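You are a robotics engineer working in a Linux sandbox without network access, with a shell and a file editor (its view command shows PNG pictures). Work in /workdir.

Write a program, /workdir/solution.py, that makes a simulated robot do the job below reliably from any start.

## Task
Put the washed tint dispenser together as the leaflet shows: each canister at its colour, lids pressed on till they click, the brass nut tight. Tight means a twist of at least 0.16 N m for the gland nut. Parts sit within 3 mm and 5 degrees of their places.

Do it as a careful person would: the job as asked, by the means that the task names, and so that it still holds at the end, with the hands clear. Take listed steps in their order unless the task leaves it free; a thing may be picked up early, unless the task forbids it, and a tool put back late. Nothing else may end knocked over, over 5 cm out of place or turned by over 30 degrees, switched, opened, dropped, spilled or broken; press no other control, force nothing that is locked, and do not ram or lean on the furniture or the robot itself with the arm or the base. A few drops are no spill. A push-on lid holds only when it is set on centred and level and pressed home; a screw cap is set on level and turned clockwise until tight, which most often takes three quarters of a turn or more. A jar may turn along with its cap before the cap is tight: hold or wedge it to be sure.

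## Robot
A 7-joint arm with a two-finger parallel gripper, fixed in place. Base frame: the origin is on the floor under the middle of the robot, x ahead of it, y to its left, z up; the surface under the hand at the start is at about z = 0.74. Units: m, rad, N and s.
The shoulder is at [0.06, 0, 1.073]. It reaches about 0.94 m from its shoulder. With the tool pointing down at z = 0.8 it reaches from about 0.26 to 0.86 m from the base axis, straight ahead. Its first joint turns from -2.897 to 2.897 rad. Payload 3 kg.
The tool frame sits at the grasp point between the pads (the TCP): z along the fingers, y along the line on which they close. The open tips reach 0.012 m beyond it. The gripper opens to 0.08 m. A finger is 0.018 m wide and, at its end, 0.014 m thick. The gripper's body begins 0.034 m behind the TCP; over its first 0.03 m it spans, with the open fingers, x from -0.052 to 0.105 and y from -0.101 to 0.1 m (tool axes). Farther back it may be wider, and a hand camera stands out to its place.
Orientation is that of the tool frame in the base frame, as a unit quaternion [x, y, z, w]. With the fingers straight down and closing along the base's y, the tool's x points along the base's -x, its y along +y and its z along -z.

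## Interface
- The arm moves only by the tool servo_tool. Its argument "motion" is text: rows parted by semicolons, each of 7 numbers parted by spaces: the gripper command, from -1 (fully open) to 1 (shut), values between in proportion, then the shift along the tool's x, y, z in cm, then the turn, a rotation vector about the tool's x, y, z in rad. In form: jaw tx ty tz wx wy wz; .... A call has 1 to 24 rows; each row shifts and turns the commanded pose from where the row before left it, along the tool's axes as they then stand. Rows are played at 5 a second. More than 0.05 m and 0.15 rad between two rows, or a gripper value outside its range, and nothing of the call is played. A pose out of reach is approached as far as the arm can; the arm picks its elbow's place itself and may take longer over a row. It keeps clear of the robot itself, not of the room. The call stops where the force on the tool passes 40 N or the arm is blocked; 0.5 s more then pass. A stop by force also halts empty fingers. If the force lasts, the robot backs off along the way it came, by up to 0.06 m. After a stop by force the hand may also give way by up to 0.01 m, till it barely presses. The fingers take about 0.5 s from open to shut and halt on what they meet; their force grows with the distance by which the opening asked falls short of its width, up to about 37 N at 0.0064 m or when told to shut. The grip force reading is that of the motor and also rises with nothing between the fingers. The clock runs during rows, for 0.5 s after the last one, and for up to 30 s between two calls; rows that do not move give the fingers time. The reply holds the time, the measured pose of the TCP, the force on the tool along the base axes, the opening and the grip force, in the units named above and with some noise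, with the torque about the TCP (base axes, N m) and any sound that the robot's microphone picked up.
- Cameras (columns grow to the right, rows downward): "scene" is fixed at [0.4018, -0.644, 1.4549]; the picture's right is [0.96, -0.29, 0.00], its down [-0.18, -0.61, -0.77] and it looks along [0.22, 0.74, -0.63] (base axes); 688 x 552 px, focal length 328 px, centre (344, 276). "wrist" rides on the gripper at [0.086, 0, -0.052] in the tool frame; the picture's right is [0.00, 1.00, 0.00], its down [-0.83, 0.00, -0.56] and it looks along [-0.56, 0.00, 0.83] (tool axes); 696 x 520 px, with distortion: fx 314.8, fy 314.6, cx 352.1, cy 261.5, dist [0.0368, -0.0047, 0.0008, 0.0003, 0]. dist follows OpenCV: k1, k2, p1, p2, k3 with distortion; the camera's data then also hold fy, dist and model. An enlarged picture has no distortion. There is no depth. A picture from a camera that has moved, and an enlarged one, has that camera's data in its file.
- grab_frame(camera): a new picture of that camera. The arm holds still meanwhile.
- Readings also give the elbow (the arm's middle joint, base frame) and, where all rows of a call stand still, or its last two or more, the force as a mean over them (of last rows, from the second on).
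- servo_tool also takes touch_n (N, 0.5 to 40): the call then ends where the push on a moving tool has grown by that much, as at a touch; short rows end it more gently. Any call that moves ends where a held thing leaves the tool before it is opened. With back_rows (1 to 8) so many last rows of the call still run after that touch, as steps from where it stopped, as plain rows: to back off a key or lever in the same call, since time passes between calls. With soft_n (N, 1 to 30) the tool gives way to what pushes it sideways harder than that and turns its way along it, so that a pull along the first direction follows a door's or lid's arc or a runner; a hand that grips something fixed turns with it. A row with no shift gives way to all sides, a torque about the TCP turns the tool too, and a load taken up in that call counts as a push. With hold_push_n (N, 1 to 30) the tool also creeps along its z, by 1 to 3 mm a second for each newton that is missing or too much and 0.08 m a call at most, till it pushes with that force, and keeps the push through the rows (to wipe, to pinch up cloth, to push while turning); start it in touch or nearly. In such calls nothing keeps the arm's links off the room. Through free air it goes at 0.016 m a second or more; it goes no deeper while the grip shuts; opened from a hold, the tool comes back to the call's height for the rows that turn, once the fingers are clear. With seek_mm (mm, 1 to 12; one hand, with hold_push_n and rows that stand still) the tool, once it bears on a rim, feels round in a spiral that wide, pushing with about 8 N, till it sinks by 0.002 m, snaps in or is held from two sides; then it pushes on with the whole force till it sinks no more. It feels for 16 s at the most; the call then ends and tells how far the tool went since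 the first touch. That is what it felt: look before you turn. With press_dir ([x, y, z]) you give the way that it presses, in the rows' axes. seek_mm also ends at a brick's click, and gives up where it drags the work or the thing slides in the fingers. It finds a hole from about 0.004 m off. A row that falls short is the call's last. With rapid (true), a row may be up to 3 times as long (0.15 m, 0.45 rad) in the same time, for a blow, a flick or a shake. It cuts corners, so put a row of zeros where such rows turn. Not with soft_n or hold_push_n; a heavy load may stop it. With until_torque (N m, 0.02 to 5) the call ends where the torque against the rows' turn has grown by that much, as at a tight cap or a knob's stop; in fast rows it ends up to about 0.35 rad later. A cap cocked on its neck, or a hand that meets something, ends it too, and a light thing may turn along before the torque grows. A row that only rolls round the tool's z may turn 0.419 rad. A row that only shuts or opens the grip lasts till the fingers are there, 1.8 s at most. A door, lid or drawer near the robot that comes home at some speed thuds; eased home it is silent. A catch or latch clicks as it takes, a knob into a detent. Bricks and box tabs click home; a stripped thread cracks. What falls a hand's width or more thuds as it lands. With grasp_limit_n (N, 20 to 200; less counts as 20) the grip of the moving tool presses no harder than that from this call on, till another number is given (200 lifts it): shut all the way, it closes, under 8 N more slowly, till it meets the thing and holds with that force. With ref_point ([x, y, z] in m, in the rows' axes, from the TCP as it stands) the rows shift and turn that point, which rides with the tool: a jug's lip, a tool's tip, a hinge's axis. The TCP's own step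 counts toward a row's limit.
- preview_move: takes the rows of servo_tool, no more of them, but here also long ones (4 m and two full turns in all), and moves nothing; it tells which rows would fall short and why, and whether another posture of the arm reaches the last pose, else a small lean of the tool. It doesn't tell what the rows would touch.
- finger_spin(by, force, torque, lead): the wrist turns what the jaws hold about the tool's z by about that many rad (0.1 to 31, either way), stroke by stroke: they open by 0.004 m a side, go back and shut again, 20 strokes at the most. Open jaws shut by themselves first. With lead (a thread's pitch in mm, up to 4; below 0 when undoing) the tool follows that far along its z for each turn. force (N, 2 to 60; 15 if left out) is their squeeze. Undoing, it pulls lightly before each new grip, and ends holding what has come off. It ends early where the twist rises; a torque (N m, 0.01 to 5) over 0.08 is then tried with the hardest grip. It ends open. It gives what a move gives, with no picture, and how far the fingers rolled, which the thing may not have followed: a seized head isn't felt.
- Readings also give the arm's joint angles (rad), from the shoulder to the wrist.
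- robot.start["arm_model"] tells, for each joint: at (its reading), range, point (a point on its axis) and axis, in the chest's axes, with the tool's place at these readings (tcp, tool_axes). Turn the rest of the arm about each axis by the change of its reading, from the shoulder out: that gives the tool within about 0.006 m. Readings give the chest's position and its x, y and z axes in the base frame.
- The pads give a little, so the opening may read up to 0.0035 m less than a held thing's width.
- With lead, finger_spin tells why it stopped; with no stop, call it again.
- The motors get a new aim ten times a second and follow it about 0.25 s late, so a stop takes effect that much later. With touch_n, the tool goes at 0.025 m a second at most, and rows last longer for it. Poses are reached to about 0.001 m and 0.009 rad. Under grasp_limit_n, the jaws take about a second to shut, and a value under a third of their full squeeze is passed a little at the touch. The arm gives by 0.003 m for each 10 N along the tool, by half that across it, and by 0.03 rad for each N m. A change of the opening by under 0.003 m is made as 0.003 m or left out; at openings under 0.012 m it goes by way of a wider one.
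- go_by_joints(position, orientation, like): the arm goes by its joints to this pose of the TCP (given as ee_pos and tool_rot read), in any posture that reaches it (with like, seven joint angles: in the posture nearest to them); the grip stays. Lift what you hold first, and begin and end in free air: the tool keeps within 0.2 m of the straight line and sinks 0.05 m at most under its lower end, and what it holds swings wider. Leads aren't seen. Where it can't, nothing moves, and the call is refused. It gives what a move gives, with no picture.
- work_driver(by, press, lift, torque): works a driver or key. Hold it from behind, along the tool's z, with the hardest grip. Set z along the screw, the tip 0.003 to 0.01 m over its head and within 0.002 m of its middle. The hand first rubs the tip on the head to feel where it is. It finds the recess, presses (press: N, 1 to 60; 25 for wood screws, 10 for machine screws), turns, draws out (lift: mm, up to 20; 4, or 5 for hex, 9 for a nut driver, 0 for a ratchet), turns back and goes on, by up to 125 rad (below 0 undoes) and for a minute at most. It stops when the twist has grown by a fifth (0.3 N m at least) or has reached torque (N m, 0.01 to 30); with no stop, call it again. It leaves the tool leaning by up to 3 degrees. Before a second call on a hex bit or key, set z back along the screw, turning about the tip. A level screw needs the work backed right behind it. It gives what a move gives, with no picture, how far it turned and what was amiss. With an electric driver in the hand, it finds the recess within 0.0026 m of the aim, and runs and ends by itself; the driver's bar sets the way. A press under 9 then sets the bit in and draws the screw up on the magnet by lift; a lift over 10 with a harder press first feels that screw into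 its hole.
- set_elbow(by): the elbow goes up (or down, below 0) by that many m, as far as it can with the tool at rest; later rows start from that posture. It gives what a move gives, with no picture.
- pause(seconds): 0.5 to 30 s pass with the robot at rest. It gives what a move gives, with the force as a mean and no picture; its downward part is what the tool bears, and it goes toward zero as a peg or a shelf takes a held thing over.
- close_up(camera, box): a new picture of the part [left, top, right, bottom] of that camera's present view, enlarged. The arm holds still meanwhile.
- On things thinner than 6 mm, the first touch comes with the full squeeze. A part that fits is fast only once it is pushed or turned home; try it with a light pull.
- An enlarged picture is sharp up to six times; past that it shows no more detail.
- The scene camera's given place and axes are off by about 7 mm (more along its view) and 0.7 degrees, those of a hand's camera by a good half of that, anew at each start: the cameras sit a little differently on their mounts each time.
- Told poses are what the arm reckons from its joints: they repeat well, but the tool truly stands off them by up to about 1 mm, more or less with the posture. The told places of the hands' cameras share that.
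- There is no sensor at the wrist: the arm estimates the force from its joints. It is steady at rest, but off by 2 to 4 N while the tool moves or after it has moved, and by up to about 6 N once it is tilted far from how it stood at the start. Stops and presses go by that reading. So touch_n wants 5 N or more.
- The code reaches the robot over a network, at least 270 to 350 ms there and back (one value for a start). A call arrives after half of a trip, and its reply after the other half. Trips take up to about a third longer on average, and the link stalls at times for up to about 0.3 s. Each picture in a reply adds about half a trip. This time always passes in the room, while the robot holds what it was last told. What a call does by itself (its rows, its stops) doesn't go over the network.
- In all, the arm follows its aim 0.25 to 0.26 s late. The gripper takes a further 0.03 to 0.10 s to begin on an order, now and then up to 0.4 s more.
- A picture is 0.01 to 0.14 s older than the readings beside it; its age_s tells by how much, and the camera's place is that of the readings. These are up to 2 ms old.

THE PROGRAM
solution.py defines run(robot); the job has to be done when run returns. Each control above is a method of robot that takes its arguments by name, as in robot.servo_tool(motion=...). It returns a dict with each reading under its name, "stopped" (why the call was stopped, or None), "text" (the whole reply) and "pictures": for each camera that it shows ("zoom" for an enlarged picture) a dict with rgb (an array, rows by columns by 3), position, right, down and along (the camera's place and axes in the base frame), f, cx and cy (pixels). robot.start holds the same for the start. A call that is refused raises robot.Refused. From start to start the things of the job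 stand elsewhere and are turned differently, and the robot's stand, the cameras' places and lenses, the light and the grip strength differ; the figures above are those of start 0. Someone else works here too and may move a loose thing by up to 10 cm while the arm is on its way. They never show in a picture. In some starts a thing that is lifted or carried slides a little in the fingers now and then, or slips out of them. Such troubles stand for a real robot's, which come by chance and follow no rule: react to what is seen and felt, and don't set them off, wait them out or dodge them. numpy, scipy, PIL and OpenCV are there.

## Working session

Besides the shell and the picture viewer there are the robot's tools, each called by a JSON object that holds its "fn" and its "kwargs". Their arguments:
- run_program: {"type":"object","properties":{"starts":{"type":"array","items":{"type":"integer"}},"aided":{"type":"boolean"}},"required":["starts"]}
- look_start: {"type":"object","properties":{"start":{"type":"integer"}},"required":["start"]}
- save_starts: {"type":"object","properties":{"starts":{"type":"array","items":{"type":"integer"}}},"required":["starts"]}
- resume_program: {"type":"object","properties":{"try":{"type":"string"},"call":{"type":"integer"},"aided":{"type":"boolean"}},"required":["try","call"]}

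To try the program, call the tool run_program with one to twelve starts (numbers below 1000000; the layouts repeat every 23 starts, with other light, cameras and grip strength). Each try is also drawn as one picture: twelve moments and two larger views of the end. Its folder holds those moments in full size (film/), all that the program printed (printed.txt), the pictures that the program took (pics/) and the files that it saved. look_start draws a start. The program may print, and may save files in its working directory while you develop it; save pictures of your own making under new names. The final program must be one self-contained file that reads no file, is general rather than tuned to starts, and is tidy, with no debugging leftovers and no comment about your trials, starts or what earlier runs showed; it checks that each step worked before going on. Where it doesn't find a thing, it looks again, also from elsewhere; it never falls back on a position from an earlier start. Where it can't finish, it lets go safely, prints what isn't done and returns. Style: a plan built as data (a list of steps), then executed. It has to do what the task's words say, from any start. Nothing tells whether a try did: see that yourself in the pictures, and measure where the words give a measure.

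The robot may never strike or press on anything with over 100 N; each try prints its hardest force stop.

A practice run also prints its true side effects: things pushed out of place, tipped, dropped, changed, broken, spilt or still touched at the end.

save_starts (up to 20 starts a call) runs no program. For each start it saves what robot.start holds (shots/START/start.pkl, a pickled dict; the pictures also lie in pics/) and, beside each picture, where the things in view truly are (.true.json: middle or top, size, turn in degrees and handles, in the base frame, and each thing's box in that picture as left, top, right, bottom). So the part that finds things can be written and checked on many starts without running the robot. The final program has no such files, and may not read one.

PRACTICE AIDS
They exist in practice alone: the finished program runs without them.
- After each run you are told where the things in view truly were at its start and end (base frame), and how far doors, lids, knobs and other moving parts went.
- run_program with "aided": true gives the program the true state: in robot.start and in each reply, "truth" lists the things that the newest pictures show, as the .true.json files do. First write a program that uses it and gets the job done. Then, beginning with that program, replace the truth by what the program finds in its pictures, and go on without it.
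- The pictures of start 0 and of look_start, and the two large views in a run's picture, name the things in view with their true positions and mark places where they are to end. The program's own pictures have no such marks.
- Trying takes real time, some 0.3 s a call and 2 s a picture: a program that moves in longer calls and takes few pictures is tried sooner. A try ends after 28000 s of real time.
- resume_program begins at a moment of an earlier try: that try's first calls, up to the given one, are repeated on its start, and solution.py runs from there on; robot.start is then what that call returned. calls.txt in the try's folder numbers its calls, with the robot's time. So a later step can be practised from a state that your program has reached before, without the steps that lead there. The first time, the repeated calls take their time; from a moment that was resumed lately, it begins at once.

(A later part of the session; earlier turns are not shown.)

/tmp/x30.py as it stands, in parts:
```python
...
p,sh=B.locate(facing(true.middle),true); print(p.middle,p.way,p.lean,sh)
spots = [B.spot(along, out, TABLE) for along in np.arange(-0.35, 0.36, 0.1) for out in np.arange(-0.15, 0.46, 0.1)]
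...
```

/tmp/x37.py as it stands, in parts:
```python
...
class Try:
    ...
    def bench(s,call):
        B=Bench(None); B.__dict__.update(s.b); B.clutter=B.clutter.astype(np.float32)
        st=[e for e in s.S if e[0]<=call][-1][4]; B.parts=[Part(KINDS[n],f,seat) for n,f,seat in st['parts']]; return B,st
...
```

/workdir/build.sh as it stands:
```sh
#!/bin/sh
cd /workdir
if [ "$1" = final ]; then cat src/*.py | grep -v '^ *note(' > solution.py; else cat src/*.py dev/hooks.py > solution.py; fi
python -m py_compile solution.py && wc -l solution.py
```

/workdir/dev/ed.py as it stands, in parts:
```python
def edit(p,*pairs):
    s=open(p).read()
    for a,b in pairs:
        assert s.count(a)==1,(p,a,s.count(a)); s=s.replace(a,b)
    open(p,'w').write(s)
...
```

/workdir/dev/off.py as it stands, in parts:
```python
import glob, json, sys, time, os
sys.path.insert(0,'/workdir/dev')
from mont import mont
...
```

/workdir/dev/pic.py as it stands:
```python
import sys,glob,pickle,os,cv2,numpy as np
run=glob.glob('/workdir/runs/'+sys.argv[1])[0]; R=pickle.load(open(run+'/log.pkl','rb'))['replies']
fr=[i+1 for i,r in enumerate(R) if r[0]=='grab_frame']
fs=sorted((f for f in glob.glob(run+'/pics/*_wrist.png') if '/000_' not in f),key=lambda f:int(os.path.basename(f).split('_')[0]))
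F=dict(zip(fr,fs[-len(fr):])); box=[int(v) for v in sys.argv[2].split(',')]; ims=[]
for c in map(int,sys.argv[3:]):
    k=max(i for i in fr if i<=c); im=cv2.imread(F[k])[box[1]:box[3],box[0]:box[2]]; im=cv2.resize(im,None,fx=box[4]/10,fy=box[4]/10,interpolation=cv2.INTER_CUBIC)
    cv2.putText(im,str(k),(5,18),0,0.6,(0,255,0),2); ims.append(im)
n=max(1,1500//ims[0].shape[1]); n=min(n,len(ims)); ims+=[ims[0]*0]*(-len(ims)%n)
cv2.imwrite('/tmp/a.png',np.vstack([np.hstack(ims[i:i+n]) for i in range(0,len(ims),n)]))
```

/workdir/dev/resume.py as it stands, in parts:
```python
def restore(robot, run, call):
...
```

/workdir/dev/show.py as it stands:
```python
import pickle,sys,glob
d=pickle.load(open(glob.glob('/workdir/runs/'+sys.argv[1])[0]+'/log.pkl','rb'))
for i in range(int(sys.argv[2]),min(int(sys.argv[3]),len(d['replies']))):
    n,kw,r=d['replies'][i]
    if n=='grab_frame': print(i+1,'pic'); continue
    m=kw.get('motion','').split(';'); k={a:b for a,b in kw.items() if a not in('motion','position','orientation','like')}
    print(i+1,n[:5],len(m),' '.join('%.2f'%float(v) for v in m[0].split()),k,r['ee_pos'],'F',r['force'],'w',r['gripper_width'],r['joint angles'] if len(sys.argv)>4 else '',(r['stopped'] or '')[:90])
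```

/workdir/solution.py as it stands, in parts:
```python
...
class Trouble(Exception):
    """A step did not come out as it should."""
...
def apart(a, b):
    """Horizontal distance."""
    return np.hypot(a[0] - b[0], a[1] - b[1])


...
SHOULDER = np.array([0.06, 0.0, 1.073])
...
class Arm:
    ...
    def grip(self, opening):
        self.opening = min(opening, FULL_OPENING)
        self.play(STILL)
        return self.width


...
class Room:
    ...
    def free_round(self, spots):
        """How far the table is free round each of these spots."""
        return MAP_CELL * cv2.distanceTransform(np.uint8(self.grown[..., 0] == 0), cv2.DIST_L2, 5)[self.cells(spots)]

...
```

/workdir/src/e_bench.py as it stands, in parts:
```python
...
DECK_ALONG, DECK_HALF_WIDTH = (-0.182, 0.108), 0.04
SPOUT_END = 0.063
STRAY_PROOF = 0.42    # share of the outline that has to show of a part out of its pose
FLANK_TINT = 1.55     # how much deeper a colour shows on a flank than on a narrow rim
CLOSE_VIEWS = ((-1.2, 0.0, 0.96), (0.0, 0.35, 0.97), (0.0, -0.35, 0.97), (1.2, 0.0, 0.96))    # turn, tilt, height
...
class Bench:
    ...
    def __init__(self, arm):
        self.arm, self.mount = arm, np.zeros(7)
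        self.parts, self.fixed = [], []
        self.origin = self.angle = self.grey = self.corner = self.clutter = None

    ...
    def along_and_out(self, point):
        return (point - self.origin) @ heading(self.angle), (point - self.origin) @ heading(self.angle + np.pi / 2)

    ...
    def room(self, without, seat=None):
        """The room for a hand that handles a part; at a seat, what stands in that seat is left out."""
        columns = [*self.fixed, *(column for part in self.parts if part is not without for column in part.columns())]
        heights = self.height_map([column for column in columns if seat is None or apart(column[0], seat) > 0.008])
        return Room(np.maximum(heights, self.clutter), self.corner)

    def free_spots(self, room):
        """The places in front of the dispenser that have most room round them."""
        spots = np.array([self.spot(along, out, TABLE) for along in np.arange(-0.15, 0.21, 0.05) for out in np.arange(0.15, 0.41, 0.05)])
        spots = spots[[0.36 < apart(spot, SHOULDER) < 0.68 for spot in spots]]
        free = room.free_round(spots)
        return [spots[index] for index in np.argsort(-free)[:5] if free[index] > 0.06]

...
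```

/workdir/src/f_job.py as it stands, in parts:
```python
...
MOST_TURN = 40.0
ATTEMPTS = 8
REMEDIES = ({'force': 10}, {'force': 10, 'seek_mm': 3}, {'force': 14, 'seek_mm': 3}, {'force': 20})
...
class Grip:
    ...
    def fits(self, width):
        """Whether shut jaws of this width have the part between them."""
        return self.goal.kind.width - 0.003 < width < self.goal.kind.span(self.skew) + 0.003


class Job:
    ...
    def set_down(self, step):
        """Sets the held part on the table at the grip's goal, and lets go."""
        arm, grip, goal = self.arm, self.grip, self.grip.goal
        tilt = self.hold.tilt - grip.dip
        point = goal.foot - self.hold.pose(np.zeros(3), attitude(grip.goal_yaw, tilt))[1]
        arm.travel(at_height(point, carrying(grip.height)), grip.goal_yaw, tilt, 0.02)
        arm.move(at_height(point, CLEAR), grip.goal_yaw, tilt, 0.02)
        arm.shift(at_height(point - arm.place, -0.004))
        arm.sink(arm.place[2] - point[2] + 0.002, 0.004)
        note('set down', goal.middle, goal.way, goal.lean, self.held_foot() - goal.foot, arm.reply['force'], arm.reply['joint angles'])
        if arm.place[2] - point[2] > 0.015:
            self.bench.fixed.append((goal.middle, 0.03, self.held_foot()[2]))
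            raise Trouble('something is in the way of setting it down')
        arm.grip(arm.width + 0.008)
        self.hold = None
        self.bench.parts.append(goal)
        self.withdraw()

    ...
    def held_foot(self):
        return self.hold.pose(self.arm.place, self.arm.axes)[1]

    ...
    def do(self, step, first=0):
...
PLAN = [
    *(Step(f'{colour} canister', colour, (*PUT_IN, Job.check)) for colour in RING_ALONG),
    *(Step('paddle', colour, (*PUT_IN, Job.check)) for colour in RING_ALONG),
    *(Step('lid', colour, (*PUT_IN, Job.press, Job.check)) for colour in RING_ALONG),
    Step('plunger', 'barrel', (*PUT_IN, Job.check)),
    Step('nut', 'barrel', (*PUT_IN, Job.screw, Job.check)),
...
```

{"fn": "run_program", "kwargs": {"starts": [37,38,39,40,41,42,43,44]}}

```text
start 37: the program ran to its end; ended at 1105 s after 639 calls; force stops 0; side effects: none; picture: runs/047_start37/film.png
truly, at the start (base frame, m): red tint canister middle [0.734, 0.099, 0.777], turned -81.0 degrees; stirring paddle middle [0.502, 0.006, 0.794], turned 27.0 degrees; yellow tint canister middle [0.721, 0.013, 0.777], turned 16.0 degrees; stirring paddle middle [0.459, -0.419, 0.794], turned -9.0 degrees; blue tint canister middle [0.581, -0.014, 0.777], turned -69.0 degrees; stirring paddle middle [0.62, -0.441, 0.794], turned 176.0 degrees; pump plunger middle [0.615, -0.313, 0.801], turned -66.0 degrees; canister lid middle [0.616, 0.092, 0.746], turned 17.0 degrees; canister lid middle [0.469, -0.168, 0.746], turned -97.0 degrees; canister lid middle [0.551, -0.229, 0.746], turned 3.0 degrees; gland nut middle [0.438, -0.263, 0.747], turned -75.0 degrees; short post middle [0.54, 0.205, 0.783], turned -90.0 degrees; short post middle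 [0.6, 0.205, 0.783], turned -90.0 degrees; long post middle [0.66, 0.205, 0.811], turned -90.0 degrees; short shelf middle [0.605, 0.293, 0.745], turned 0.0 degrees; post holder middle [0.63, 0.205, 0.75], turned -90.0 degrees
truly, at the end (base frame, m): red tint canister middle [0.715, -0.089, 0.822], turned -97.0 degrees; stirring paddle middle [0.715, -0.164, 0.844], turned 11.0 degrees; yellow tint canister middle [0.716, -0.163, 0.822], turned 24.0 degrees; stirring paddle middle [0.715, -0.238, 0.844], turned 21.0 degrees; blue tint canister middle [0.715, -0.238, 0.822], turned -51.0 degrees; stirring paddle middle [0.714, -0.089, 0.844], turned -152.0 degrees; pump plunger middle [0.715, -0.312, 0.841], turned -48.0 degrees; canister lid middle [0.716, -0.163, 0.858], turned 24.0 degrees; canister lid middle [0.715, -0.238, 0.858], turned -57.0 degrees; canister lid middle [0.715, -0.089, 0.858], turned 43.0 degrees; gland nut middle [0.715, -0.312, 0.852], turned -27.0 degrees; plunger holder middle [0.615, -0.313, 0.755], turned -66.0 degrees; leaflet middle [0.885, -0.107, 0.873], turned -90.0 degrees

start 38: the program ran to its end; ended at 1137 s after 647 calls; force stops 0; side effects: none; picture: runs/047_start38/film.png
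truly, at the start (base frame, m): red tint canister middle [0.704, 0.112, 0.777], turned 28.0 degrees; stirring paddle middle [0.622, -0.179, 0.794], turned -68.0 degrees; yellow tint canister middle [0.706, 0.032, 0.777], turned 8.0 degrees; stirring paddle middle [0.654, -0.322, 0.794], turned -90.0 degrees; blue tint canister middle [0.602, 0.013, 0.777], turned -81.0 degrees; stirring paddle middle [0.4, -0.232, 0.794], turned 16.0 degrees; pump plunger middle [0.696, -0.43, 0.801], turned -66.0 degrees; canister lid middle [0.543, 0.099, 0.746], turned -129.0 degrees; canister lid middle [0.559, -0.068, 0.746], turned 12.0 degrees; canister lid middle [0.508, -0.157, 0.746], turned 49.0 degrees; gland nut middle [0.538, -0.298, 0.747], turned 34.0 degrees
truly, at the end (base frame, m): red tint canister middle [0.715, -0.088, 0.822], turned -5.0 degrees; stirring paddle middle [0.715, -0.164, 0.844], turned -63.0 degrees; yellow tint canister middle [0.716, -0.163, 0.822], turned 14.0 degrees; stirring paddle middle [0.715, -0.088, 0.844], turned -127.0 degrees; blue tint canister middle [0.715, -0.238, 0.822], turned -64.0 degrees; stirring paddle middle [0.714, -0.238, 0.844], turned 29.0 degrees; pump plunger middle [0.715, -0.312, 0.841], turned -55.0 degrees; canister lid middle [0.715, -0.238, 0.858], turned -123.0 degrees; canister lid middle [0.716, -0.163, 0.858], turned 35.0 degrees; canister lid middle [0.715, -0.088, 0.858], turned 83.0 degrees; gland nut middle [0.715, -0.312, 0.852], turned 82.0 degrees; leaflet middle [0.894, -0.187, 0.873], turned -87.0 degrees; plunger holder middle [0.696, -0.43, 0.755], turned -66.0 degrees
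truly, parts that move: light switch rocker turns from -7 (shut) to 7 (open) degrees: 7 at the start, 7 to 7 on the way, 7 at the end

start 39: the program ran to its end; ended at 1157 s after 645 calls; force stops 0; side effects: none; picture: runs/047_start39/film.png
truly, at the start (base frame, m): red tint canister middle [0.739, 0.432, 0.777], turned -91.0 degrees; stirring paddle middle [0.881, 0.159, 0.794], turned -124.0 degrees; yellow tint canister middle [0.822, 0.43, 0.777], turned 125.0 degrees; stirring paddle middle [0.771, -0.116, 0.794], turned -55.0 degrees; blue tint canister middle [0.787, 0.336, 0.777], turned 148.0 degrees; stirring paddle middle [0.58, -0.084, 0.794], turned -21.0 degrees; pump plunger middle [0.853, -0.086, 0.801], turned -117.0 degrees; canister lid middle [0.671, 0.314, 0.746], turned 29.0 degrees; canister lid middle [0.514, 0.165, 0.746], turned -101.0 degrees; canister lid middle [0.678, 0.179, 0.746], turned 63.0 degrees; gland nut middle [0.745, 0.036, 0.747], turned 43.0 degrees
truly, at the end (base frame, m): red tint canister middle [0.815, 0.261, 0.822], turned -89.0 degrees; stirring paddle middle [0.815, 0.26, 0.844], turned -75.0 degrees; yellow tint canister middle [0.816, 0.187, 0.822], turned -160.0 degrees; stirring paddle middle [0.815, 0.186, 0.844], turned -35.0 degrees; blue tint canister middle [0.816, 0.112, 0.822], turned 93.0 degrees; stirring paddle middle [0.815, 0.111, 0.844], turned -2.0 degrees; pump plunger middle [0.815, 0.038, 0.841], turned -97.0 degrees; canister lid middle [0.816, 0.187, 0.858], turned 31.0 degrees; canister lid middle [0.816, 0.112, 0.858], turned -105.0 degrees; canister lid middle [0.815, 0.261, 0.858], turned 66.0 degrees; gland nut middle [0.815, 0.038, 0.852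], turned 148.0 degrees; plunger holder middle [0.853, -0.086, 0.755], turned -117.0 degrees; leaflet middle [1.033, 0.152, 0.873], turned -89.0 degrees
truly, parts that move: light switch rocker turns from -7 (shut) to 7 (open) degrees: 7 at the start, 7 to 7 on the way, 7 at the end

start 40: the program ran to its end; ended at 1071 s after 634 calls; force stops 0; side effects: none; picture: runs/047_start40/film.png
truly, at the start (base frame, m): red tint canister middle [0.766, -0.05, 0.777], turned -171.0 degrees; stirring paddle middle [0.498, 0.229, 0.794], turned -145.0 degrees; yellow tint canister middle [0.828, -0.154, 0.777], turned 166.0 degrees; stirring paddle middle [0.428, 0.082, 0.794], turned 42.0 degrees; blue tint canister middle [0.629, 0.089, 0.777], turned -163.0 degrees; stirring paddle middle [0.529, 0.069, 0.794], turned -116.0 degrees; pump plunger middle [0.326, 0.042, 0.801], turned 173.0 degrees; canister lid middle [0.837, 0.061, 0.746], turned -50.0 degrees; canister lid middle [0.783, 0.286, 0.746], turned -60.0 degrees; canister lid middle [0.699, 0.171, 0.746], turned -99.0 degrees; gland nut middle [0.495, 0.14, 0.747], turned 168.0 degrees; leaflet middle [0.453, -0.19, 0.873], turned -179.0 degrees; light switch rocker middle [0.15, -0.334, 1.193], turned to 7.0 degrees (shut -7.0, open 7.0); plunger holder middle [0.326, 0.042, 0.755], turned 173.0 degrees
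truly, at the end (base frame, m): red tint canister middle [0.663, -0.015, 0.822], turned -169.0 degrees; stirring paddle middle [0.512, -0.016, 0.844], turned -175.0 degrees; yellow tint canister middle [0.587, -0.015, 0.822], turned 175.0 degrees; stirring paddle middle [0.586, -0.016, 0.844], turned -5.0 degrees; blue tint canister middle [0.513, -0.015, 0.822], turned 178.0 degrees; stirring paddle middle [0.662, -0.015, 0.844], turned -163.0 degrees; pump plunger middle [0.438, -0.015, 0.841], turned -167.0 degrees; canister lid middle [0.587, -0.015, 0.858], turned -55.0 degrees; canister lid middle [0.513, -0.015, 0.858], turned -83.0 degrees; canister lid middle [0.663, -0.015, 0.858], turned -116.0 degrees; gland nut middle [0.438, -0.015, 0.852], turned 163.0 degrees; leaflet middle [0.453, -0.19, 0.873], turned -179.0 degrees; plunger holder middle [0.326, 0.042, 0.755], turned 173.0 degrees
truly, parts that move: light switch rocker turns from -7 (shut) to 7 (open) degrees: 7 at the start, 7 to 7 on the way, 7 at the end

start 41: the program ran to its end; ended at 1197 s after 655 calls; force stops 0; side effects: none; picture: runs/047_start41/film.png
truly, at the start (base frame, m): red tint canister middle [0.629, 0.145, 0.777], turned 62.0 degrees; stirring paddle middle [0.479, -0.089, 0.794], turned -5.0 degrees; yellow tint canister middle [0.728, 0.122, 0.777], turned -1.0 degrees; stirring paddle middle [0.432, -0.194, 0.794], turned 151.0 degrees; blue tint canister middle [0.692, 0.048, 0.777], turned -100.0 degrees; stirring paddle middle [0.49, -0.446, 0.794], turned -15.0 degrees; pump plunger middle [0.716, -0.401, 0.801], turned -71.0 degrees; canister lid middle [0.521, 0.158, 0.746], turned 166.0 degrees; canister lid middle [0.542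, 0.039, 0.746], turned 133.0 degrees; canister lid middle [0.606, -0.073, 0.746], turned 95.0 degrees; gland nut middle [0.624, -0.337, 0.747], turned 142.0 degrees
truly, at the end (base frame, m): red tint canister middle [0.716, -0.039, 0.822], turned 45.0 degrees; stirring paddle middle [0.715, -0.039, 0.844], turned 3.0 degrees; yellow tint canister middle [0.716, -0.113, 0.822], turned 2.0 degrees; stirring paddle middle [0.716, -0.115, 0.844], turned 167.0 degrees; blue tint canister middle [0.716, -0.188, 0.822], turned -120.0 degrees; stirring paddle middle [0.714, -0.188, 0.844], turned 15.0 degrees; pump plunger middle [0.715, -0.262, 0.841], turned -63.0 degrees; canister lid middle [0.716, -0.188, 0.858], turned 168.0 degrees; canister lid middle [0.716, -0.113, 0.858], turned 149.0 degrees; canister lid middle [0.716, -0.039, 0.858], turned 122.0 degrees; gland nut middle [0.715, -0.262, 0.852], turned 179.0 degrees; leaflet middle [0.892, -0.157, 0.873], turned -96.0 degrees; plunger holder middle [0.716, -0.401, 0.755], turned -71.0 degrees
truly, parts that move: light switch rocker turns from -7 (shut) to 7 (open) degrees: 7 at the start, 7 to 7 on the way, 7 at the end

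start 42: the program ran to its end; ended at 1352 s after 670 calls; force stops 0; side effects: none; picture: runs/047_start42/film.png
truly, at the start (base frame, m): red tint canister middle [0.658, 0.113, 0.777], turned -169.0 degrees; stirring paddle middle [0.523, -0.182, 0.794], turned 57.0 degrees; yellow tint canister middle [0.891, 0.138, 0.777], turned -146.0 degrees; stirring paddle middle [0.454, -0.32, 0.794], turned -107.0 degrees; blue tint canister middle [0.764, 0.062, 0.777], turned 179.0 degrees; stirring paddle middle [0.595, -0.175, 0.794], turned 66.0 degrees; pump plunger middle [0.729, -0.386, 0.801], turned -65.0 degrees; canister lid middle [0.455, 0.149, 0.746], turned 169.0 degrees; canister lid middle [0.563, 0.028, 0.746], turned 49.0 degrees; canister lid middle [0.402, -0.034, 0.746], turned 92.0 degrees; gland nut middle [0.561, -0.083, 0.747], turned -19.0 degrees; short post middle [0.54, 0.255, 0.783], turned -90.0 degrees; short post middle [0.6, 0.255, 0.783], turned -90.0 degrees; long post middle [0.66, 0.255, 0.811], turned -90.0 degrees
truly, at the end (base frame, m): red tint canister middle [0.714, -0.038, 0.822], turned 176.0 degrees; stirring paddle middle [0.523, -0.182, 0.794], turned 57.0 degrees; yellow tint canister middle [0.715, -0.113, 0.822], turned 106.0 degrees; stirring paddle middle [0.454, -0.32, 0.794], turned -107.0 degrees; blue tint canister middle [0.334, -0.269, 0.765], turned 73.0 degrees; stirring paddle middle [0.595, -0.175, 0.794], turned 66.0 degrees; pump plunger middle [0.729, -0.386, 0.801], turned -65.0 degrees; canister lid middle [0.455, 0.149, 0.746], turned 169.0 degrees; canister lid middle [0.563, 0.028, 0.746], turned 49.0 degrees; canister lid middle [0.402, -0.034, 0.746], turned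 92.0 degrees; gland nut middle [0.561, -0.083, 0.747], turned -19.0 degrees; long post middle [0.72, 0.255, 0.811], turned -90.0 degrees; long post middle [0.66, 0.255, 0.811], turned -90.0 degrees; header sign middle [0.845, 0.315, 0.78], turned -90.0 degrees; post cap middle [0.73, 0.343, 0.749], turned 90.0 degrees; post cap middle [0.778, 0.343, 0.749], turned 90.0 degrees
truly, parts that move: light switch rocker turns from -7 (shut) to 7 (open) degrees: 7 at the start, 7 to 7 on the way, 7 at the end
blue canister (blue seat): it is no longer where it was
blue canister (blue seat): it slipped out of the fingers
blue canister (blue seat): it slipped out of the fingers
blue canister (blue seat): something is in the way of setting it down
blue canister (blue seat): it was not found
blue canister (blue seat): it was not found
blue canister (blue seat): it was not found
blue canister (blue seat): it was not found
Stopped: it failed again and again. Not done: blue canister (blue seat), paddle (red seat), paddle (yellow seat), paddle (blue seat), lid (red seat), lid (yellow seat), lid (blue seat), plunger (barrel seat), nut (barrel seat).

start 43: the program ran to its end; ended at 1104 s after 618 calls; force stops 0; side effects: none; picture: runs/047_start43/film.png
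truly, at the start (base frame, m): red tint canister middle [0.626, 0.076, 0.777], turned -146.0 degrees; stirring paddle middle [0.39, -0.335, 0.794], turned -68.0 degrees; yellow tint canister middle [0.812, 0.014, 0.777], turned -128.0 degrees; stirring paddle middle [0.597, -0.195, 0.794], turned -16.0 degrees; blue tint canister middle [0.67, -0.006, 0.777], turned 85.0 degrees; stirring paddle middle [0.584, -0.434, 0.794], turned 143.0 degrees; pump plunger middle [0.575, -0.34, 0.801], turned -114.0 degrees; canister lid middle [0.489, 0.045, 0.746], turned 140.0 degrees; canister lid middle [0.583, -0.022, 0.746], turned 106.0 degrees; canister lid middle [0.544, -0.12, 0.746], turned 175.0 degrees; gland nut middle [0.505, -0.382, 0.747], turned -92.0 degrees; short post middle [0.54, 0.205, 0.783], turned -90.0 degrees; short post middle [0.6, 0.205, 0.783], turned -90.0 degrees; long post middle [0.66, 0.205, 0.811], turned -90.0 degrees; short shelf middle [0.605, 0.293, 0.745], turned 0.0 degrees; post holder middle [0.63, 0.205, 0.75], turned -90.0 degrees
truly, at the end (base frame, m): red tint canister middle [0.715, -0.089, 0.822], turned 176.0 degrees; stirring paddle middle [0.714, -0.239, 0.844], turned -46.0 degrees; yellow tint canister middle [0.715, -0.164, 0.822], turned -106.0 degrees; stirring paddle middle [0.715, -0.089, 0.844], turned -5.0 degrees; blue tint canister middle [0.715, -0.239, 0.822], turned 59.0 degrees; stirring paddle middle [0.714, -0.164, 0.844], turned 177.0 degrees; pump plunger middle [0.715, -0.312, 0.841], turned -105.0 degrees; canister lid middle [0.715, -0.239, 0.858], turned 151.0 degrees; canister lid middle [0.715, -0.164, 0.858], turned 132.0 degrees; canister lid middle [0.715, -0.089, 0.858], turned -156.0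 degrees; gland nut middle [0.715, -0.312, 0.852], turned -36.0 degrees; leaflet middle [0.945, -0.256, 0.873], turned -90.0 degrees; plunger holder middle [0.575, -0.34, 0.755], turned -114.0 degrees

start 44: the program ran to its end; ended at 1152 s after 643 calls; force stops 0; side effects: none; picture: runs/047_start44/film.png
truly, at the start (base frame, m): red tint canister middle [0.299, 0.605, 0.777], turned -106.0 degrees; stirring paddle middle [0.612, 0.108, 0.794], turned -96.0 degrees; yellow tint canister middle [0.45, 0.716, 0.777], turned 160.0 degrees; stirring paddle middle [0.318, 0.362, 0.794], turned 163.0 degrees; blue tint canister middle [0.403, 0.568, 0.777], turned -160.0 degrees; stirring paddle middle [0.57, 0.217, 0.794], turned -65.0 degrees; pump plunger middle [0.716, 0.308, 0.801], turned -41.0 degrees; canister lid middle [0.24, 0.527, 0.746], turned 36.0 degrees; canister lid middle [0.37, 0.453, 0.746], turned -109.0 degrees; canister lid middle [0.517, 0.404, 0.746], turned 156.0 degrees; gland nut middle [0.559, 0.302, 0.747], turned -39.0 degrees; short post middle [0.202, 0.633, 0.783], turned -45.0 degrees; short post middle [0.244, 0.675, 0.783], turned -45.0 degrees; long post middle [0.286, 0.718, 0.811], turned -45.0 degrees; post holder middle [0.265, 0.696, 0.75], turned -45.0 degrees; long post middle [0.329, 0.76, 0.811], turned -45.0 degrees
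truly, at the end (base frame, m): red tint canister middle [0.533, 0.55, 0.822], turned -125.0 degrees; stirring paddle middle [0.639, 0.442, 0.844], turned -71.0 degrees; yellow tint canister middle [0.586, 0.496, 0.822], turned 157.0 degrees; stirring paddle middle [0.586, 0.495, 0.844], turned 152.0 degrees; blue tint canister middle [0.639, 0.443, 0.822], turned 179.0 degrees; stirring paddle middle [0.533, 0.549, 0.844], turned -41.0 degrees; pump plunger middle [0.691, 0.391, 0.841], turned -37.0 degrees; canister lid middle [0.639, 0.443, 0.858], turned 33.0 degrees; canister lid middle [0.586, 0.496, 0.858], turned -98.0 degrees; canister lid middle [0.533, 0.55, 0.858], turned 179.0 degrees; gland nut middle [0.691, 0.391, 0.852], turned -16.0 degrees; leaflet middle [0.793, 0.558, 0.873], turned -57.0 degrees; plunger holder middle [0.716, 0.308, 0.755], turned -41.0 degrees
truly, parts that move: light switch rocker turns from -7 (shut) to 7 (open) degrees: 7 at the start, 7 to 7 on the way, 7 at the end
```

```bash
cd /workdir && grep -v " stray " runs/047_start42/log.txt | sed -n '/blue canister blue/,$p' | cut -c1-190 | head -50; grep " stray " runs/047_start42/log.txt | awk '$1>330' | sort -k8 -n -r | head -8 | cut -c1-150
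```

```text
163 ===== blue canister blue
166 grip [764.3 62.3 740.5] cost 0.02 h0.062 o0.064 t0.0 turn 0.4 1.0
170 locate 0.920 [-0.4 0.0 0.0] 0.0000 0.0000
174 locate 0.0865 [0.2 1.0 0.0] 0.0000 0.0000
174 TROUBLE it is no longer where it was [763.8 62.2 840.2]
180 ===== blue canister blue
186 grip [856.3 46.7 740.5] cost 0.03 h0.062 o0.064 t0.1 turn -0.7 1.0
190 locate 0.883 [-0.1 0.3 0.0] 0.0000 0.0000
194 locate 0.833 [-0.3 -0.1 0.0] 0.0000 0.0000
197 gripped 0.0490 <-0.7 0.5 -62.3 t0.105>
198 TROUBLE it slipped out of the fingers [855.8 46.3 934.2]
205 ===== blue canister blue
269 move blue canister [799.2 86.5 762.0] 2.535 1.579 0.196 0 -0.800 0.0620
274 locate 0.822 [-1.3 0.7 -1.8] 0.0041 1.592
279 locate 0.919 [-0.4 0.3 2.3] -0.0057 1.559
282 gripped 0.0490 <0.9 0.8 -61.6 t0.760>
285 watch 0.0490 <0.6 0.2 -62.1 t0.764> 0.840 [0.84, 0.86, 0.6, 0.09, 0.1, 0.05]
294 set down [415.6 -162.9 778.0] 0.0000 0.0000 [0.0 0.6 -0.4] [-0.4, 0.3, 3.4] [-0.641, 0.25, 0.012, 2.635, 1.491, 0.747, -2.77]
302 grip [416.3 -163.4 740.5] cost 0.02 h0.062 o0.064 t0.0 turn -0.3 1.0
306 locate 0.935 [0.1 0.1 0.0] 0.0000 0.0000
310 locate 0.866 [-0.1 0.1 0.0] 0.0000 0.0000
313 gripped 0.0500 <-0.3 -0.2 -62.1 t-0.003>
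314 HEARD thud
314 TROUBLE it slipped out of the fingers [416.4 -162.8 966.5]
321 ===== blue canister blue
381 move blue canister [403.6 -273.3 764.1] 4.586 1.529 0.0490 0.0000 0.1000 0.0375
385 locate 0.737 [-1.1 1.2 1.3] 0.0179 1.547
390 locate 0.829 [-0.3 -1.0 2.1] -0.0063 1.589
393 gripped 0.0490 <-0.1 -0.3 -37.0 t1.689>
401 set down [315.7 -263.0 765.5] -0.300 1.570 [-0.7 -1.0 36.7] [1.4, 0.4, 2.1] [-0.792, 0.171, 0.115, 2.829, 0.672, 0.035, -1.052]
401 TROUBLE something is in the way of setting it down [314.6 -263.4 802.2]
408 ===== blue canister blue
463 TROUBLE it was not found [745.1 267.2 1070.0]
471 ===== blue canister blue
531 TROUBLE it was not found [745.4 267.2 1069.5]
540 ===== blue canister blue
599 TROUBLE it was not found [744.9 266.8 1069.9]
608 ===== blue canister blue
667 TROUBLE it was not found [745.4 266.3 1069.4]
376 stray [403.4 -272.1 764.0] 4.600 1.561 0.676 0.701 [-217.6 460.6]
376 stray [403.4 -272.1 764.0] 1.459 1.580 0.673 0.660 [-217.7 461.2]
463 stray [770.3 -386.4 762.8] -0.0348 1.535 0.513 0.995 [139.8 -195.3]
599 stray [770.0 -387.6 764.6] -0.0358 1.536 0.496 1.000 [143.3 -193.8]
463 stray [772.3 -321.5 768.0] -0.0330 1.533 0.441 1.000 [141.2 -187.1]
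531 stray [772.0 -329.7 767.6] -0.0350 1.539 0.433 1.000 [138.9 -195.6]
667 stray [772.0 -328.3 769.1] -0.0328 1.537 0.428 1.000 [139.8 -187.0]
599 stray [772.0 -328.6 767.5] -0.0340 1.536 0.422 1.000 [142.5 -198.5]
```

View /workdir/runs/047_start42/film.png

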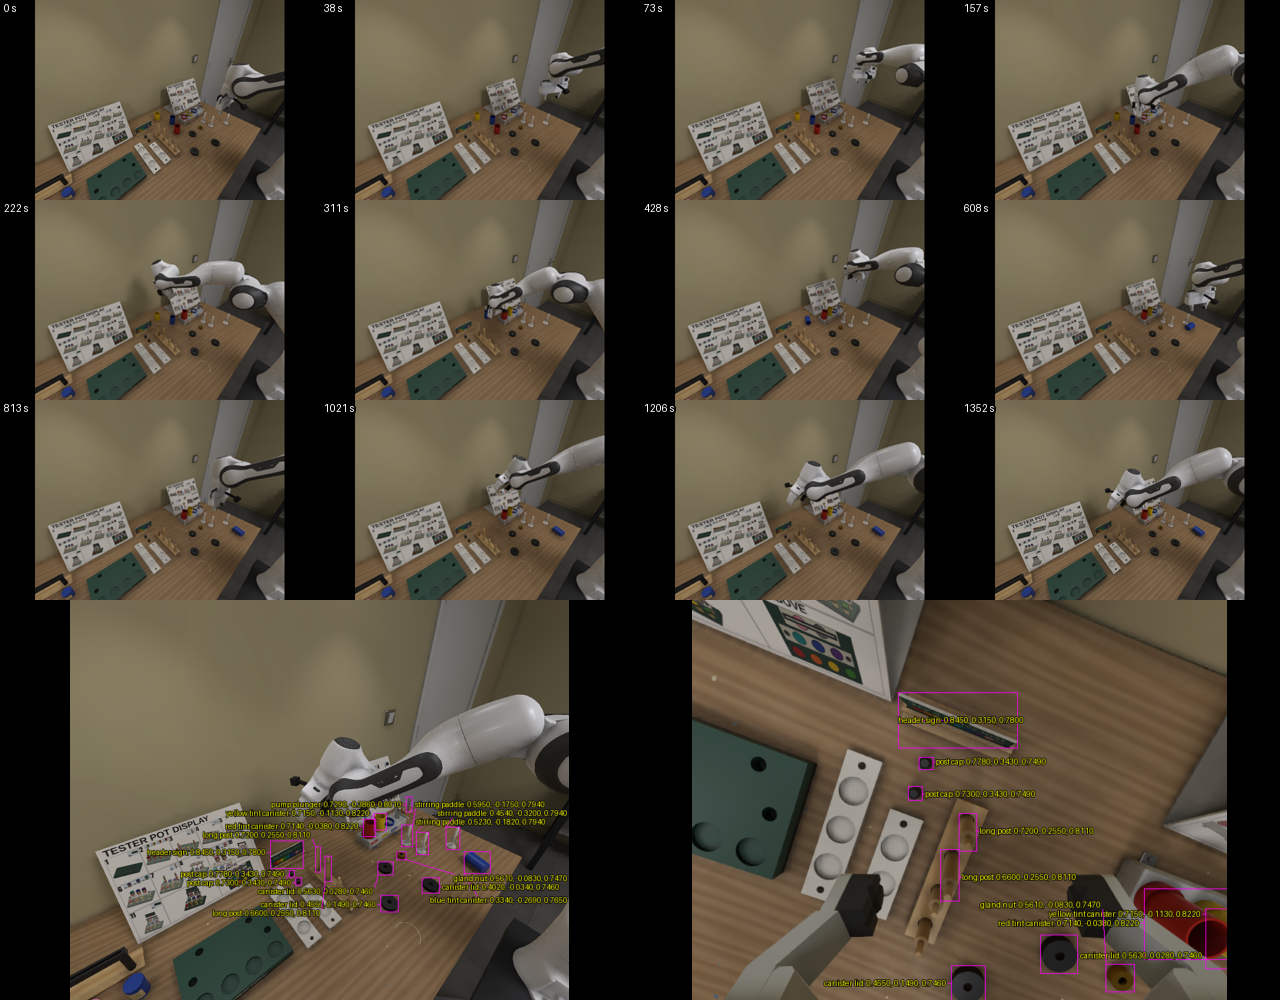

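```bash
cd /workdir && python dev/show.py 047_start42 392 408 j | cut -c1-260; python dev/pic.py '047_start42' 0,0,696,520,7 381 390 408 411
```

```text
393 servo 2 1.00 0.00 0.00 0.00 0.00 0.00 0.00 {} [0.4027, -0.2726, 0.7652] F [2.5, 1.4, 0.8] w 0.049 [-0.492, 0.398, -0.171, 2.587, -0.171, 0.113, 1.216] 
394 servo 8 1.00 -0.23 0.00 -2.32 0.00 0.00 0.00 {} [0.4023, -0.2721, 0.9511] F [2.2, 0.9, -2.3] w 0.049 [-0.457, -0.161, -0.202, 2.609, -0.197, 0.648, 1.192] 
395 servo 12 1.00 -0.01 -0.73 -0.01 -0.01 -0.00 -0.12 {} [0.3184, -0.2649, 0.9528] F [0.3, 0.6, -0.2] w 0.049 [-0.328, -0.445, -0.553, 2.847, -0.307, 0.597, -0.297] 
396 go_by 1  {} [0.3178, -0.2657, 0.9523] F [0.9, 1.4, -0.2] w 0.049 [-0.819, -0.389, 0.007, 2.854, 0.11, 0.574, -0.6] 
397 servo 1 1.00 0.38 0.19 0.21 0.00 0.00 0.00 {} [0.3156, -0.2628, 0.9497] F [1.1, 2.5, 0.2] w 0.049 [-0.815, -0.394, 0.007, 2.868, 0.11, 0.564, -0.6] 
398 servo 3 1.00 0.09 0.02 0.39 0.00 0.00 0.00 {} [0.3147, -0.262, 0.9461] F [1.0, 0.8, 0.0] w 0.049 [-0.813, -0.387, 0.005, 2.875, 0.11, 0.553, -0.602] 
399 servo 24 1.00 0.05 0.00 0.39 0.00 0.00 0.00 {'touch_n': 6} [0.3144, -0.2621, 0.8515] F [0.9, 1.2, 1.3] w 0.049 [-0.724, -0.047, -0.044, 2.894, 0.264, 0.192, -0.726] 
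400 servo 24 1.00 0.05 0.00 0.39 0.00 0.00 0.00 {'touch_n': 6} [0.3136, -0.2624, 0.7999] F [1.0, -0.3, 24.5] w 0.0202 [-0.81, 0.182, 0.134, 2.827, 0.689, 0.026, -1.068] stopped in row 17: the force on the tool changed by as much as was asked; the commanded po
401 servo 12 1.00 0.03 0.01 0.36 -0.00 0.00 0.00 {'touch_n': 6} [0.3146, -0.2634, 0.8022] F [1.4, 0.4, 2.1] w 0.0 [-0.792, 0.171, 0.115, 2.829, 0.672, 0.035, -1.052] stopped in row 2: the force on the tool changed by as much as was asked; the commanded pos
402 servo 2 1.00 0.00 0.00 0.00 0.00 0.00 0.00 {} [0.3147, -0.2634, 0.8022] F [1.1, 0.7, 2.2] w 0.0 [-0.794, 0.173, 0.117, 2.829, 0.674, 0.033, -1.054] 
403 servo 6 1.00 -0.30 -0.01 -2.45 -0.01 0.00 0.00 {} [0.3134, -0.2639, 0.9504] F [-0.5, -0.1, 0.8] w 0.0 [-0.773, -0.401, -0.051, 2.871, 0.084, 0.565, -0.59] 
404 servo 2 1.00 -0.49 -0.00 -3.97 0.00 0.00 0.00 {} [0.3139, -0.2636, 1.0305] F [1.7, 0.1, -0.8] w 0.0 [-0.784, -0.581, -0.045, 2.772, 0.052, 0.843, -0.557] 
405 servo 2 -1.00 0.00 0.00 0.00 0.00 0.00 0.00 {} [0.3139, -0.2637, 1.0301] F [1.9, 0.0, -0.3] w 0.0799 [-0.782, -0.581, -0.047, 2.772, 0.052, 0.843, -0.557] 
406 servo 8 -1.00 0.49 0.27 -0.06 0.01 0.05 0.06 {} [0.2823, -0.2318, 1.0301] F [0.1, 1.6, 0.2] w 0.0799 [-0.929, -0.473, 0.113, 2.611, 0.051, 1.3, -0.049] 
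407 pause 1  {'seconds': 0.5} [0.2822, -0.2321, 1.0301] F [1.1, 1.4, -1.2] w 0.0799 [-0.929, -0.473, 0.113, 2.611, 0.049, 1.3, -0.049] 
408 pic
```

View /tmp/a.png

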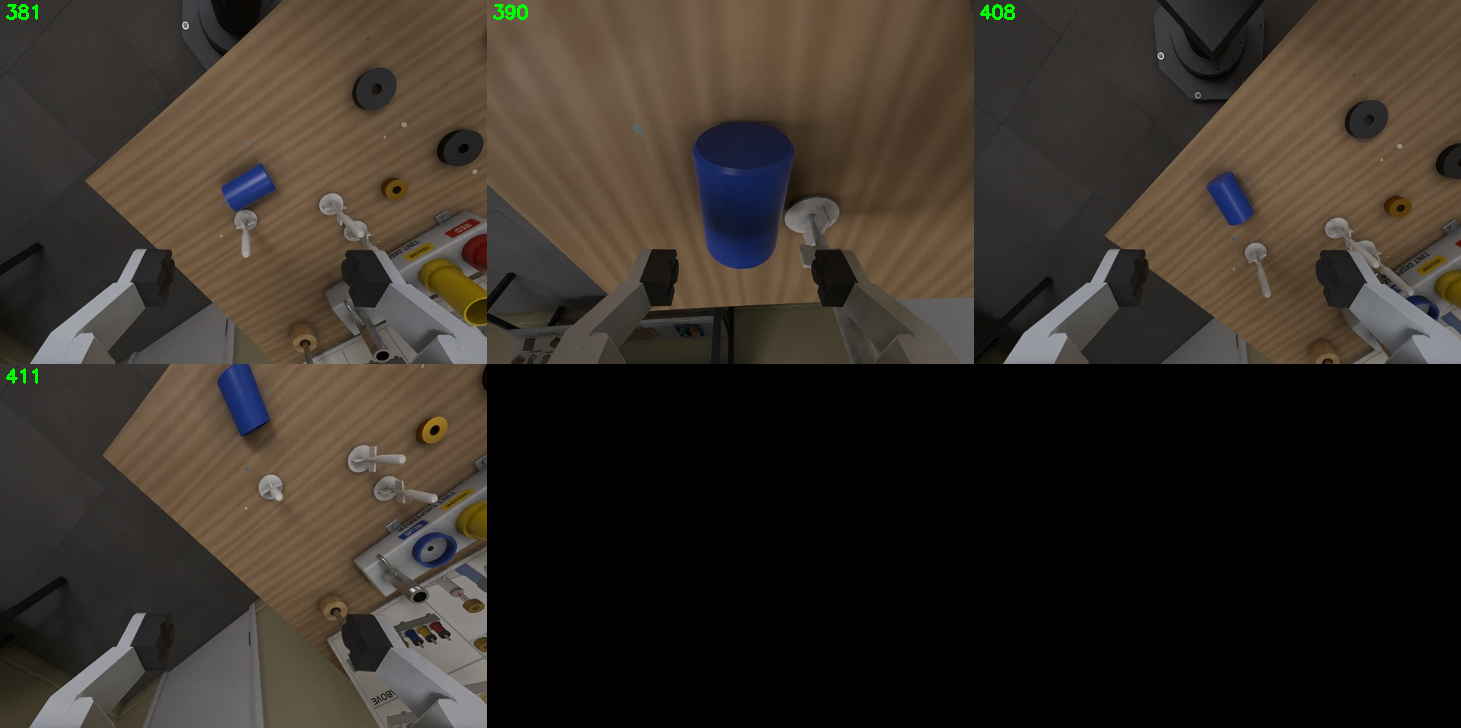

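```bash
cd /workdir && cat > /tmp/e.py <<'EOF'
import sys; sys.path.insert(0,'/workdir/dev')
from ed import *
edit('src/e_bench.py',
("""SPOUT_END = 0.063
""","""SPOUT_END = 0.063
WORKPLACE = 0.47      # how far out in front of the dispenser the table is taken to go
"""),
("self.parts, self.fixed = [], []","self.parts, self.fixed, self.blocked = [], [], []"),
("""        spots = spots[[0.36 < apart(spot, SHOULDER) < 0.68 for spot in spots]]
        free = room.free_round(spots)
""","""        spots = spots[[0.36 < apart(spot, SHOULDER) < 0.68 and all(apart(spot, other) > 0.08 for other in self.blocked) for spot in spots]]
        free = np.minimum(room.free_round(spots), WORKPLACE - self.along_and_out(spots)[1])
"""))
edit('src/f_job.py',
("ATTEMPTS = 8","ATTEMPTS = 10"),
("""        if arm.place[2] - point[2] > 0.015:
            self.bench.fixed.append((goal.middle, 0.03, self.held_foot()[2]))
""","""        if not grip.fits(arm.width):
            raise Trouble('it slipped out of the fingers')
        if arm.place[2] - point[2] > 0.015:
            self.bench.blocked.append(goal.middle)
"""))
EOF
python /tmp/e.py && ./build.sh && cat dev/t27.py; cat > dev/r6.py <<'EOF'
def _run(robot):
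    job, index, first = restore(robot, '047_start42', 408)
    job.target = None; job.bench.fixed.pop(); job.bench.parts = [p for p in job.bench.parts if p.kind.name != 'blue canister']; job.hold = None
    for step in PLAN[index:index + 1]: job.do(step)
EOF
cat src/*.py dev/hooks.py dev/resume.py dev/r6.py > solution.py; dev/sum.sh 047 6 | grep -v SURVEY | cut -c1-110
```

```text
1503 solution.py
import collections
from multiprocessing import Pool
def one(s):
    rng=np.random.default_rng(s); J,B=ideal(s); out=[]
    for step in PLAN[:6]:
        if not J.loose(KINDS[step.part]): continue
        p=J.loose(KINDS[step.part])[0]; seat=B.spot(SEATS[step.seat]); B.parts.remove(p); room=B.room(None); n=0
        for _ in range(60):
            if n>=3: break
            q=Part.lying(p.kind,p.foot+[*rng.normal(0,0.045,2),0],rng.uniform(0,2*np.pi),p.kind.fall.leans[0])
            if min(room.free_round(np.array([c[0] for c in q.columns()]))-[c[1] for c in q.columns()])<0: continue
            n+=1; keep=list(B.parts); B.parts=keep+[q]; g=J.choose_move(q); res='ok' if g.cost<np.inf else None
            if not res:
                B.parts=[x for x in keep if x.seat]+[q]; g=J.choose_move(q); res='neighbour' if g.cost<np.inf else None
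            if not res:
                res='far' if not any(in_reach(at_height(q.middle,0.98),yaw_at(q.middle,q.way+np.pi*k),t) for k in (0,1) for t in TILTS) else 'tight'
            out.append((step.part.split()[-1],res,s,round(apart(q.middle,SHOULDER),2),np.round(B.along_and_out(q.middle),2),round(float(wrapped(q.way-B.angle)),1),round(float(wrapped(q.way-azimuth(q.middle))),1))); B.parts=keep
        p.foot=seat+p.kind.rest*UP; p.seat='x'; B.parts.append(p)
    return out
with Pool(2) as P: R=sum(P.map(one,range(23)),[])
print(collections.Counter(r[:2] for r in R))
for r in R:
    if r[1] in('far','tight'): print(*r)
== runs/047_start37
513 REMEDY {'force': 10, 'twist': 0.25} 0.0092 [-0.2 -0.6 -9.2] None
== runs/047_start38
== runs/047_start39
515 REMEDY {'force': 10, 'twist': 0.25} 0.0147 [0.2 0.1 -14.7] None
== runs/047_start40
496 REMEDY {'force': 10, 'twist': 0.25} 0.0158 [-0.1 1.2 -15.8] None
== runs/047_start41
512 REMEDY {'force': 10, 'twist': 0.25} 0.0187 [-1.4 -0.0 -18.7] None
516 REMEDY {'force': 10, 'twist': -0.25} -0.0003 [0.1 0.6 0.3] None
== runs/047_start42
174 TROUBLE it is no longer where it was [763.8 62.2 840.2]
198 TROUBLE it slipped out of the fingers [855.8 46.3 934.2]
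269 move blue canister [799.2 86.5 762.0] 2.535 1.579 0.196 0 -0.800 0.0620
294 set down [415.6 -162.9 778.0] 0.0000 0.0000 [0.0 0.6 -0.4] [-0.4, 0.3, 3.4] [-0.641, 0.25, 0.012, 2.635, 1
314 HEARD thud
== runs/047_start43
== runs/047_start44
```

{"fn": "resume_program", "kwargs": {"try": "047_start42", "call": 408}}

```text
start 42: the program ran to its end; ended at 1123 s after 157 calls; force stops 0; side effects: none; picture: runs/048_start42/film.png
truly, at the start (base frame, m): red tint canister middle [0.658, 0.113, 0.777], turned -169.0 degrees; stirring paddle middle [0.523, -0.182, 0.794], turned 57.0 degrees; yellow tint canister middle [0.891, 0.138, 0.777], turned -146.0 degrees; stirring paddle middle [0.454, -0.32, 0.794], turned -107.0 degrees; blue tint canister middle [0.764, 0.062, 0.777], turned 179.0 degrees; stirring paddle middle [0.595, -0.175, 0.794], turned 66.0 degrees; pump plunger middle [0.729, -0.386, 0.801], turned -65.0 degrees; canister lid middle [0.455, 0.149, 0.746], turned 169.0 degrees; canister lid middle [0.563, 0.028, 0.746], turned 49.0 degrees; canister lid middle [0.402, -0.034, 0.746], turned 92.0 degrees; gland nut middle [0.561, -0.083, 0.747], turned -19.0 degrees; short post middle [0.54, 0.255, 0.783], turned -90.0 degrees; short post middle [0.6, 0.255, 0.783], turned -90.0 degrees; long post middle [0.66, 0.255, 0.811], turned -90.0 degrees
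truly, at the end (base frame, m): red tint canister middle [0.714, -0.038, 0.822], turned 176.0 degrees; stirring paddle middle [0.523, -0.182, 0.794], turned 57.0 degrees; yellow tint canister middle [0.715, -0.113, 0.822], turned 106.0 degrees; stirring paddle middle [0.454, -0.32, 0.794], turned -107.0 degrees; blue tint canister middle [0.715, -0.189, 0.822], turned -83.0 degrees; stirring paddle middle [0.595, -0.175, 0.794], turned 66.0 degrees; pump plunger middle [0.729, -0.386, 0.801], turned -65.0 degrees; canister lid middle [0.455, 0.149, 0.746], turned 169.0 degrees; canister lid middle [0.563, 0.028, 0.746], turned 49.0 degrees; canister lid middle [0.402, -0.034, 0.746], turned 92.0 degrees; gland nut middle [0.561, -0.083, 0.747], turned -19.0 degrees; leaflet middle [0.909, -0.246, 0.873], turned -92.0 degrees; plunger holder middle [0.729, -0.386, 0.755], turned -65.0 degrees
truly, parts that move: light switch rocker turns from -7 (shut) to 7 (open) degrees: 7 at the start, 7 to 7 on the way, 7 at the end
```

```bash
cd /workdir && ./build.sh && cp -r src dev/src_048
```

```text
1503 solution.py
```

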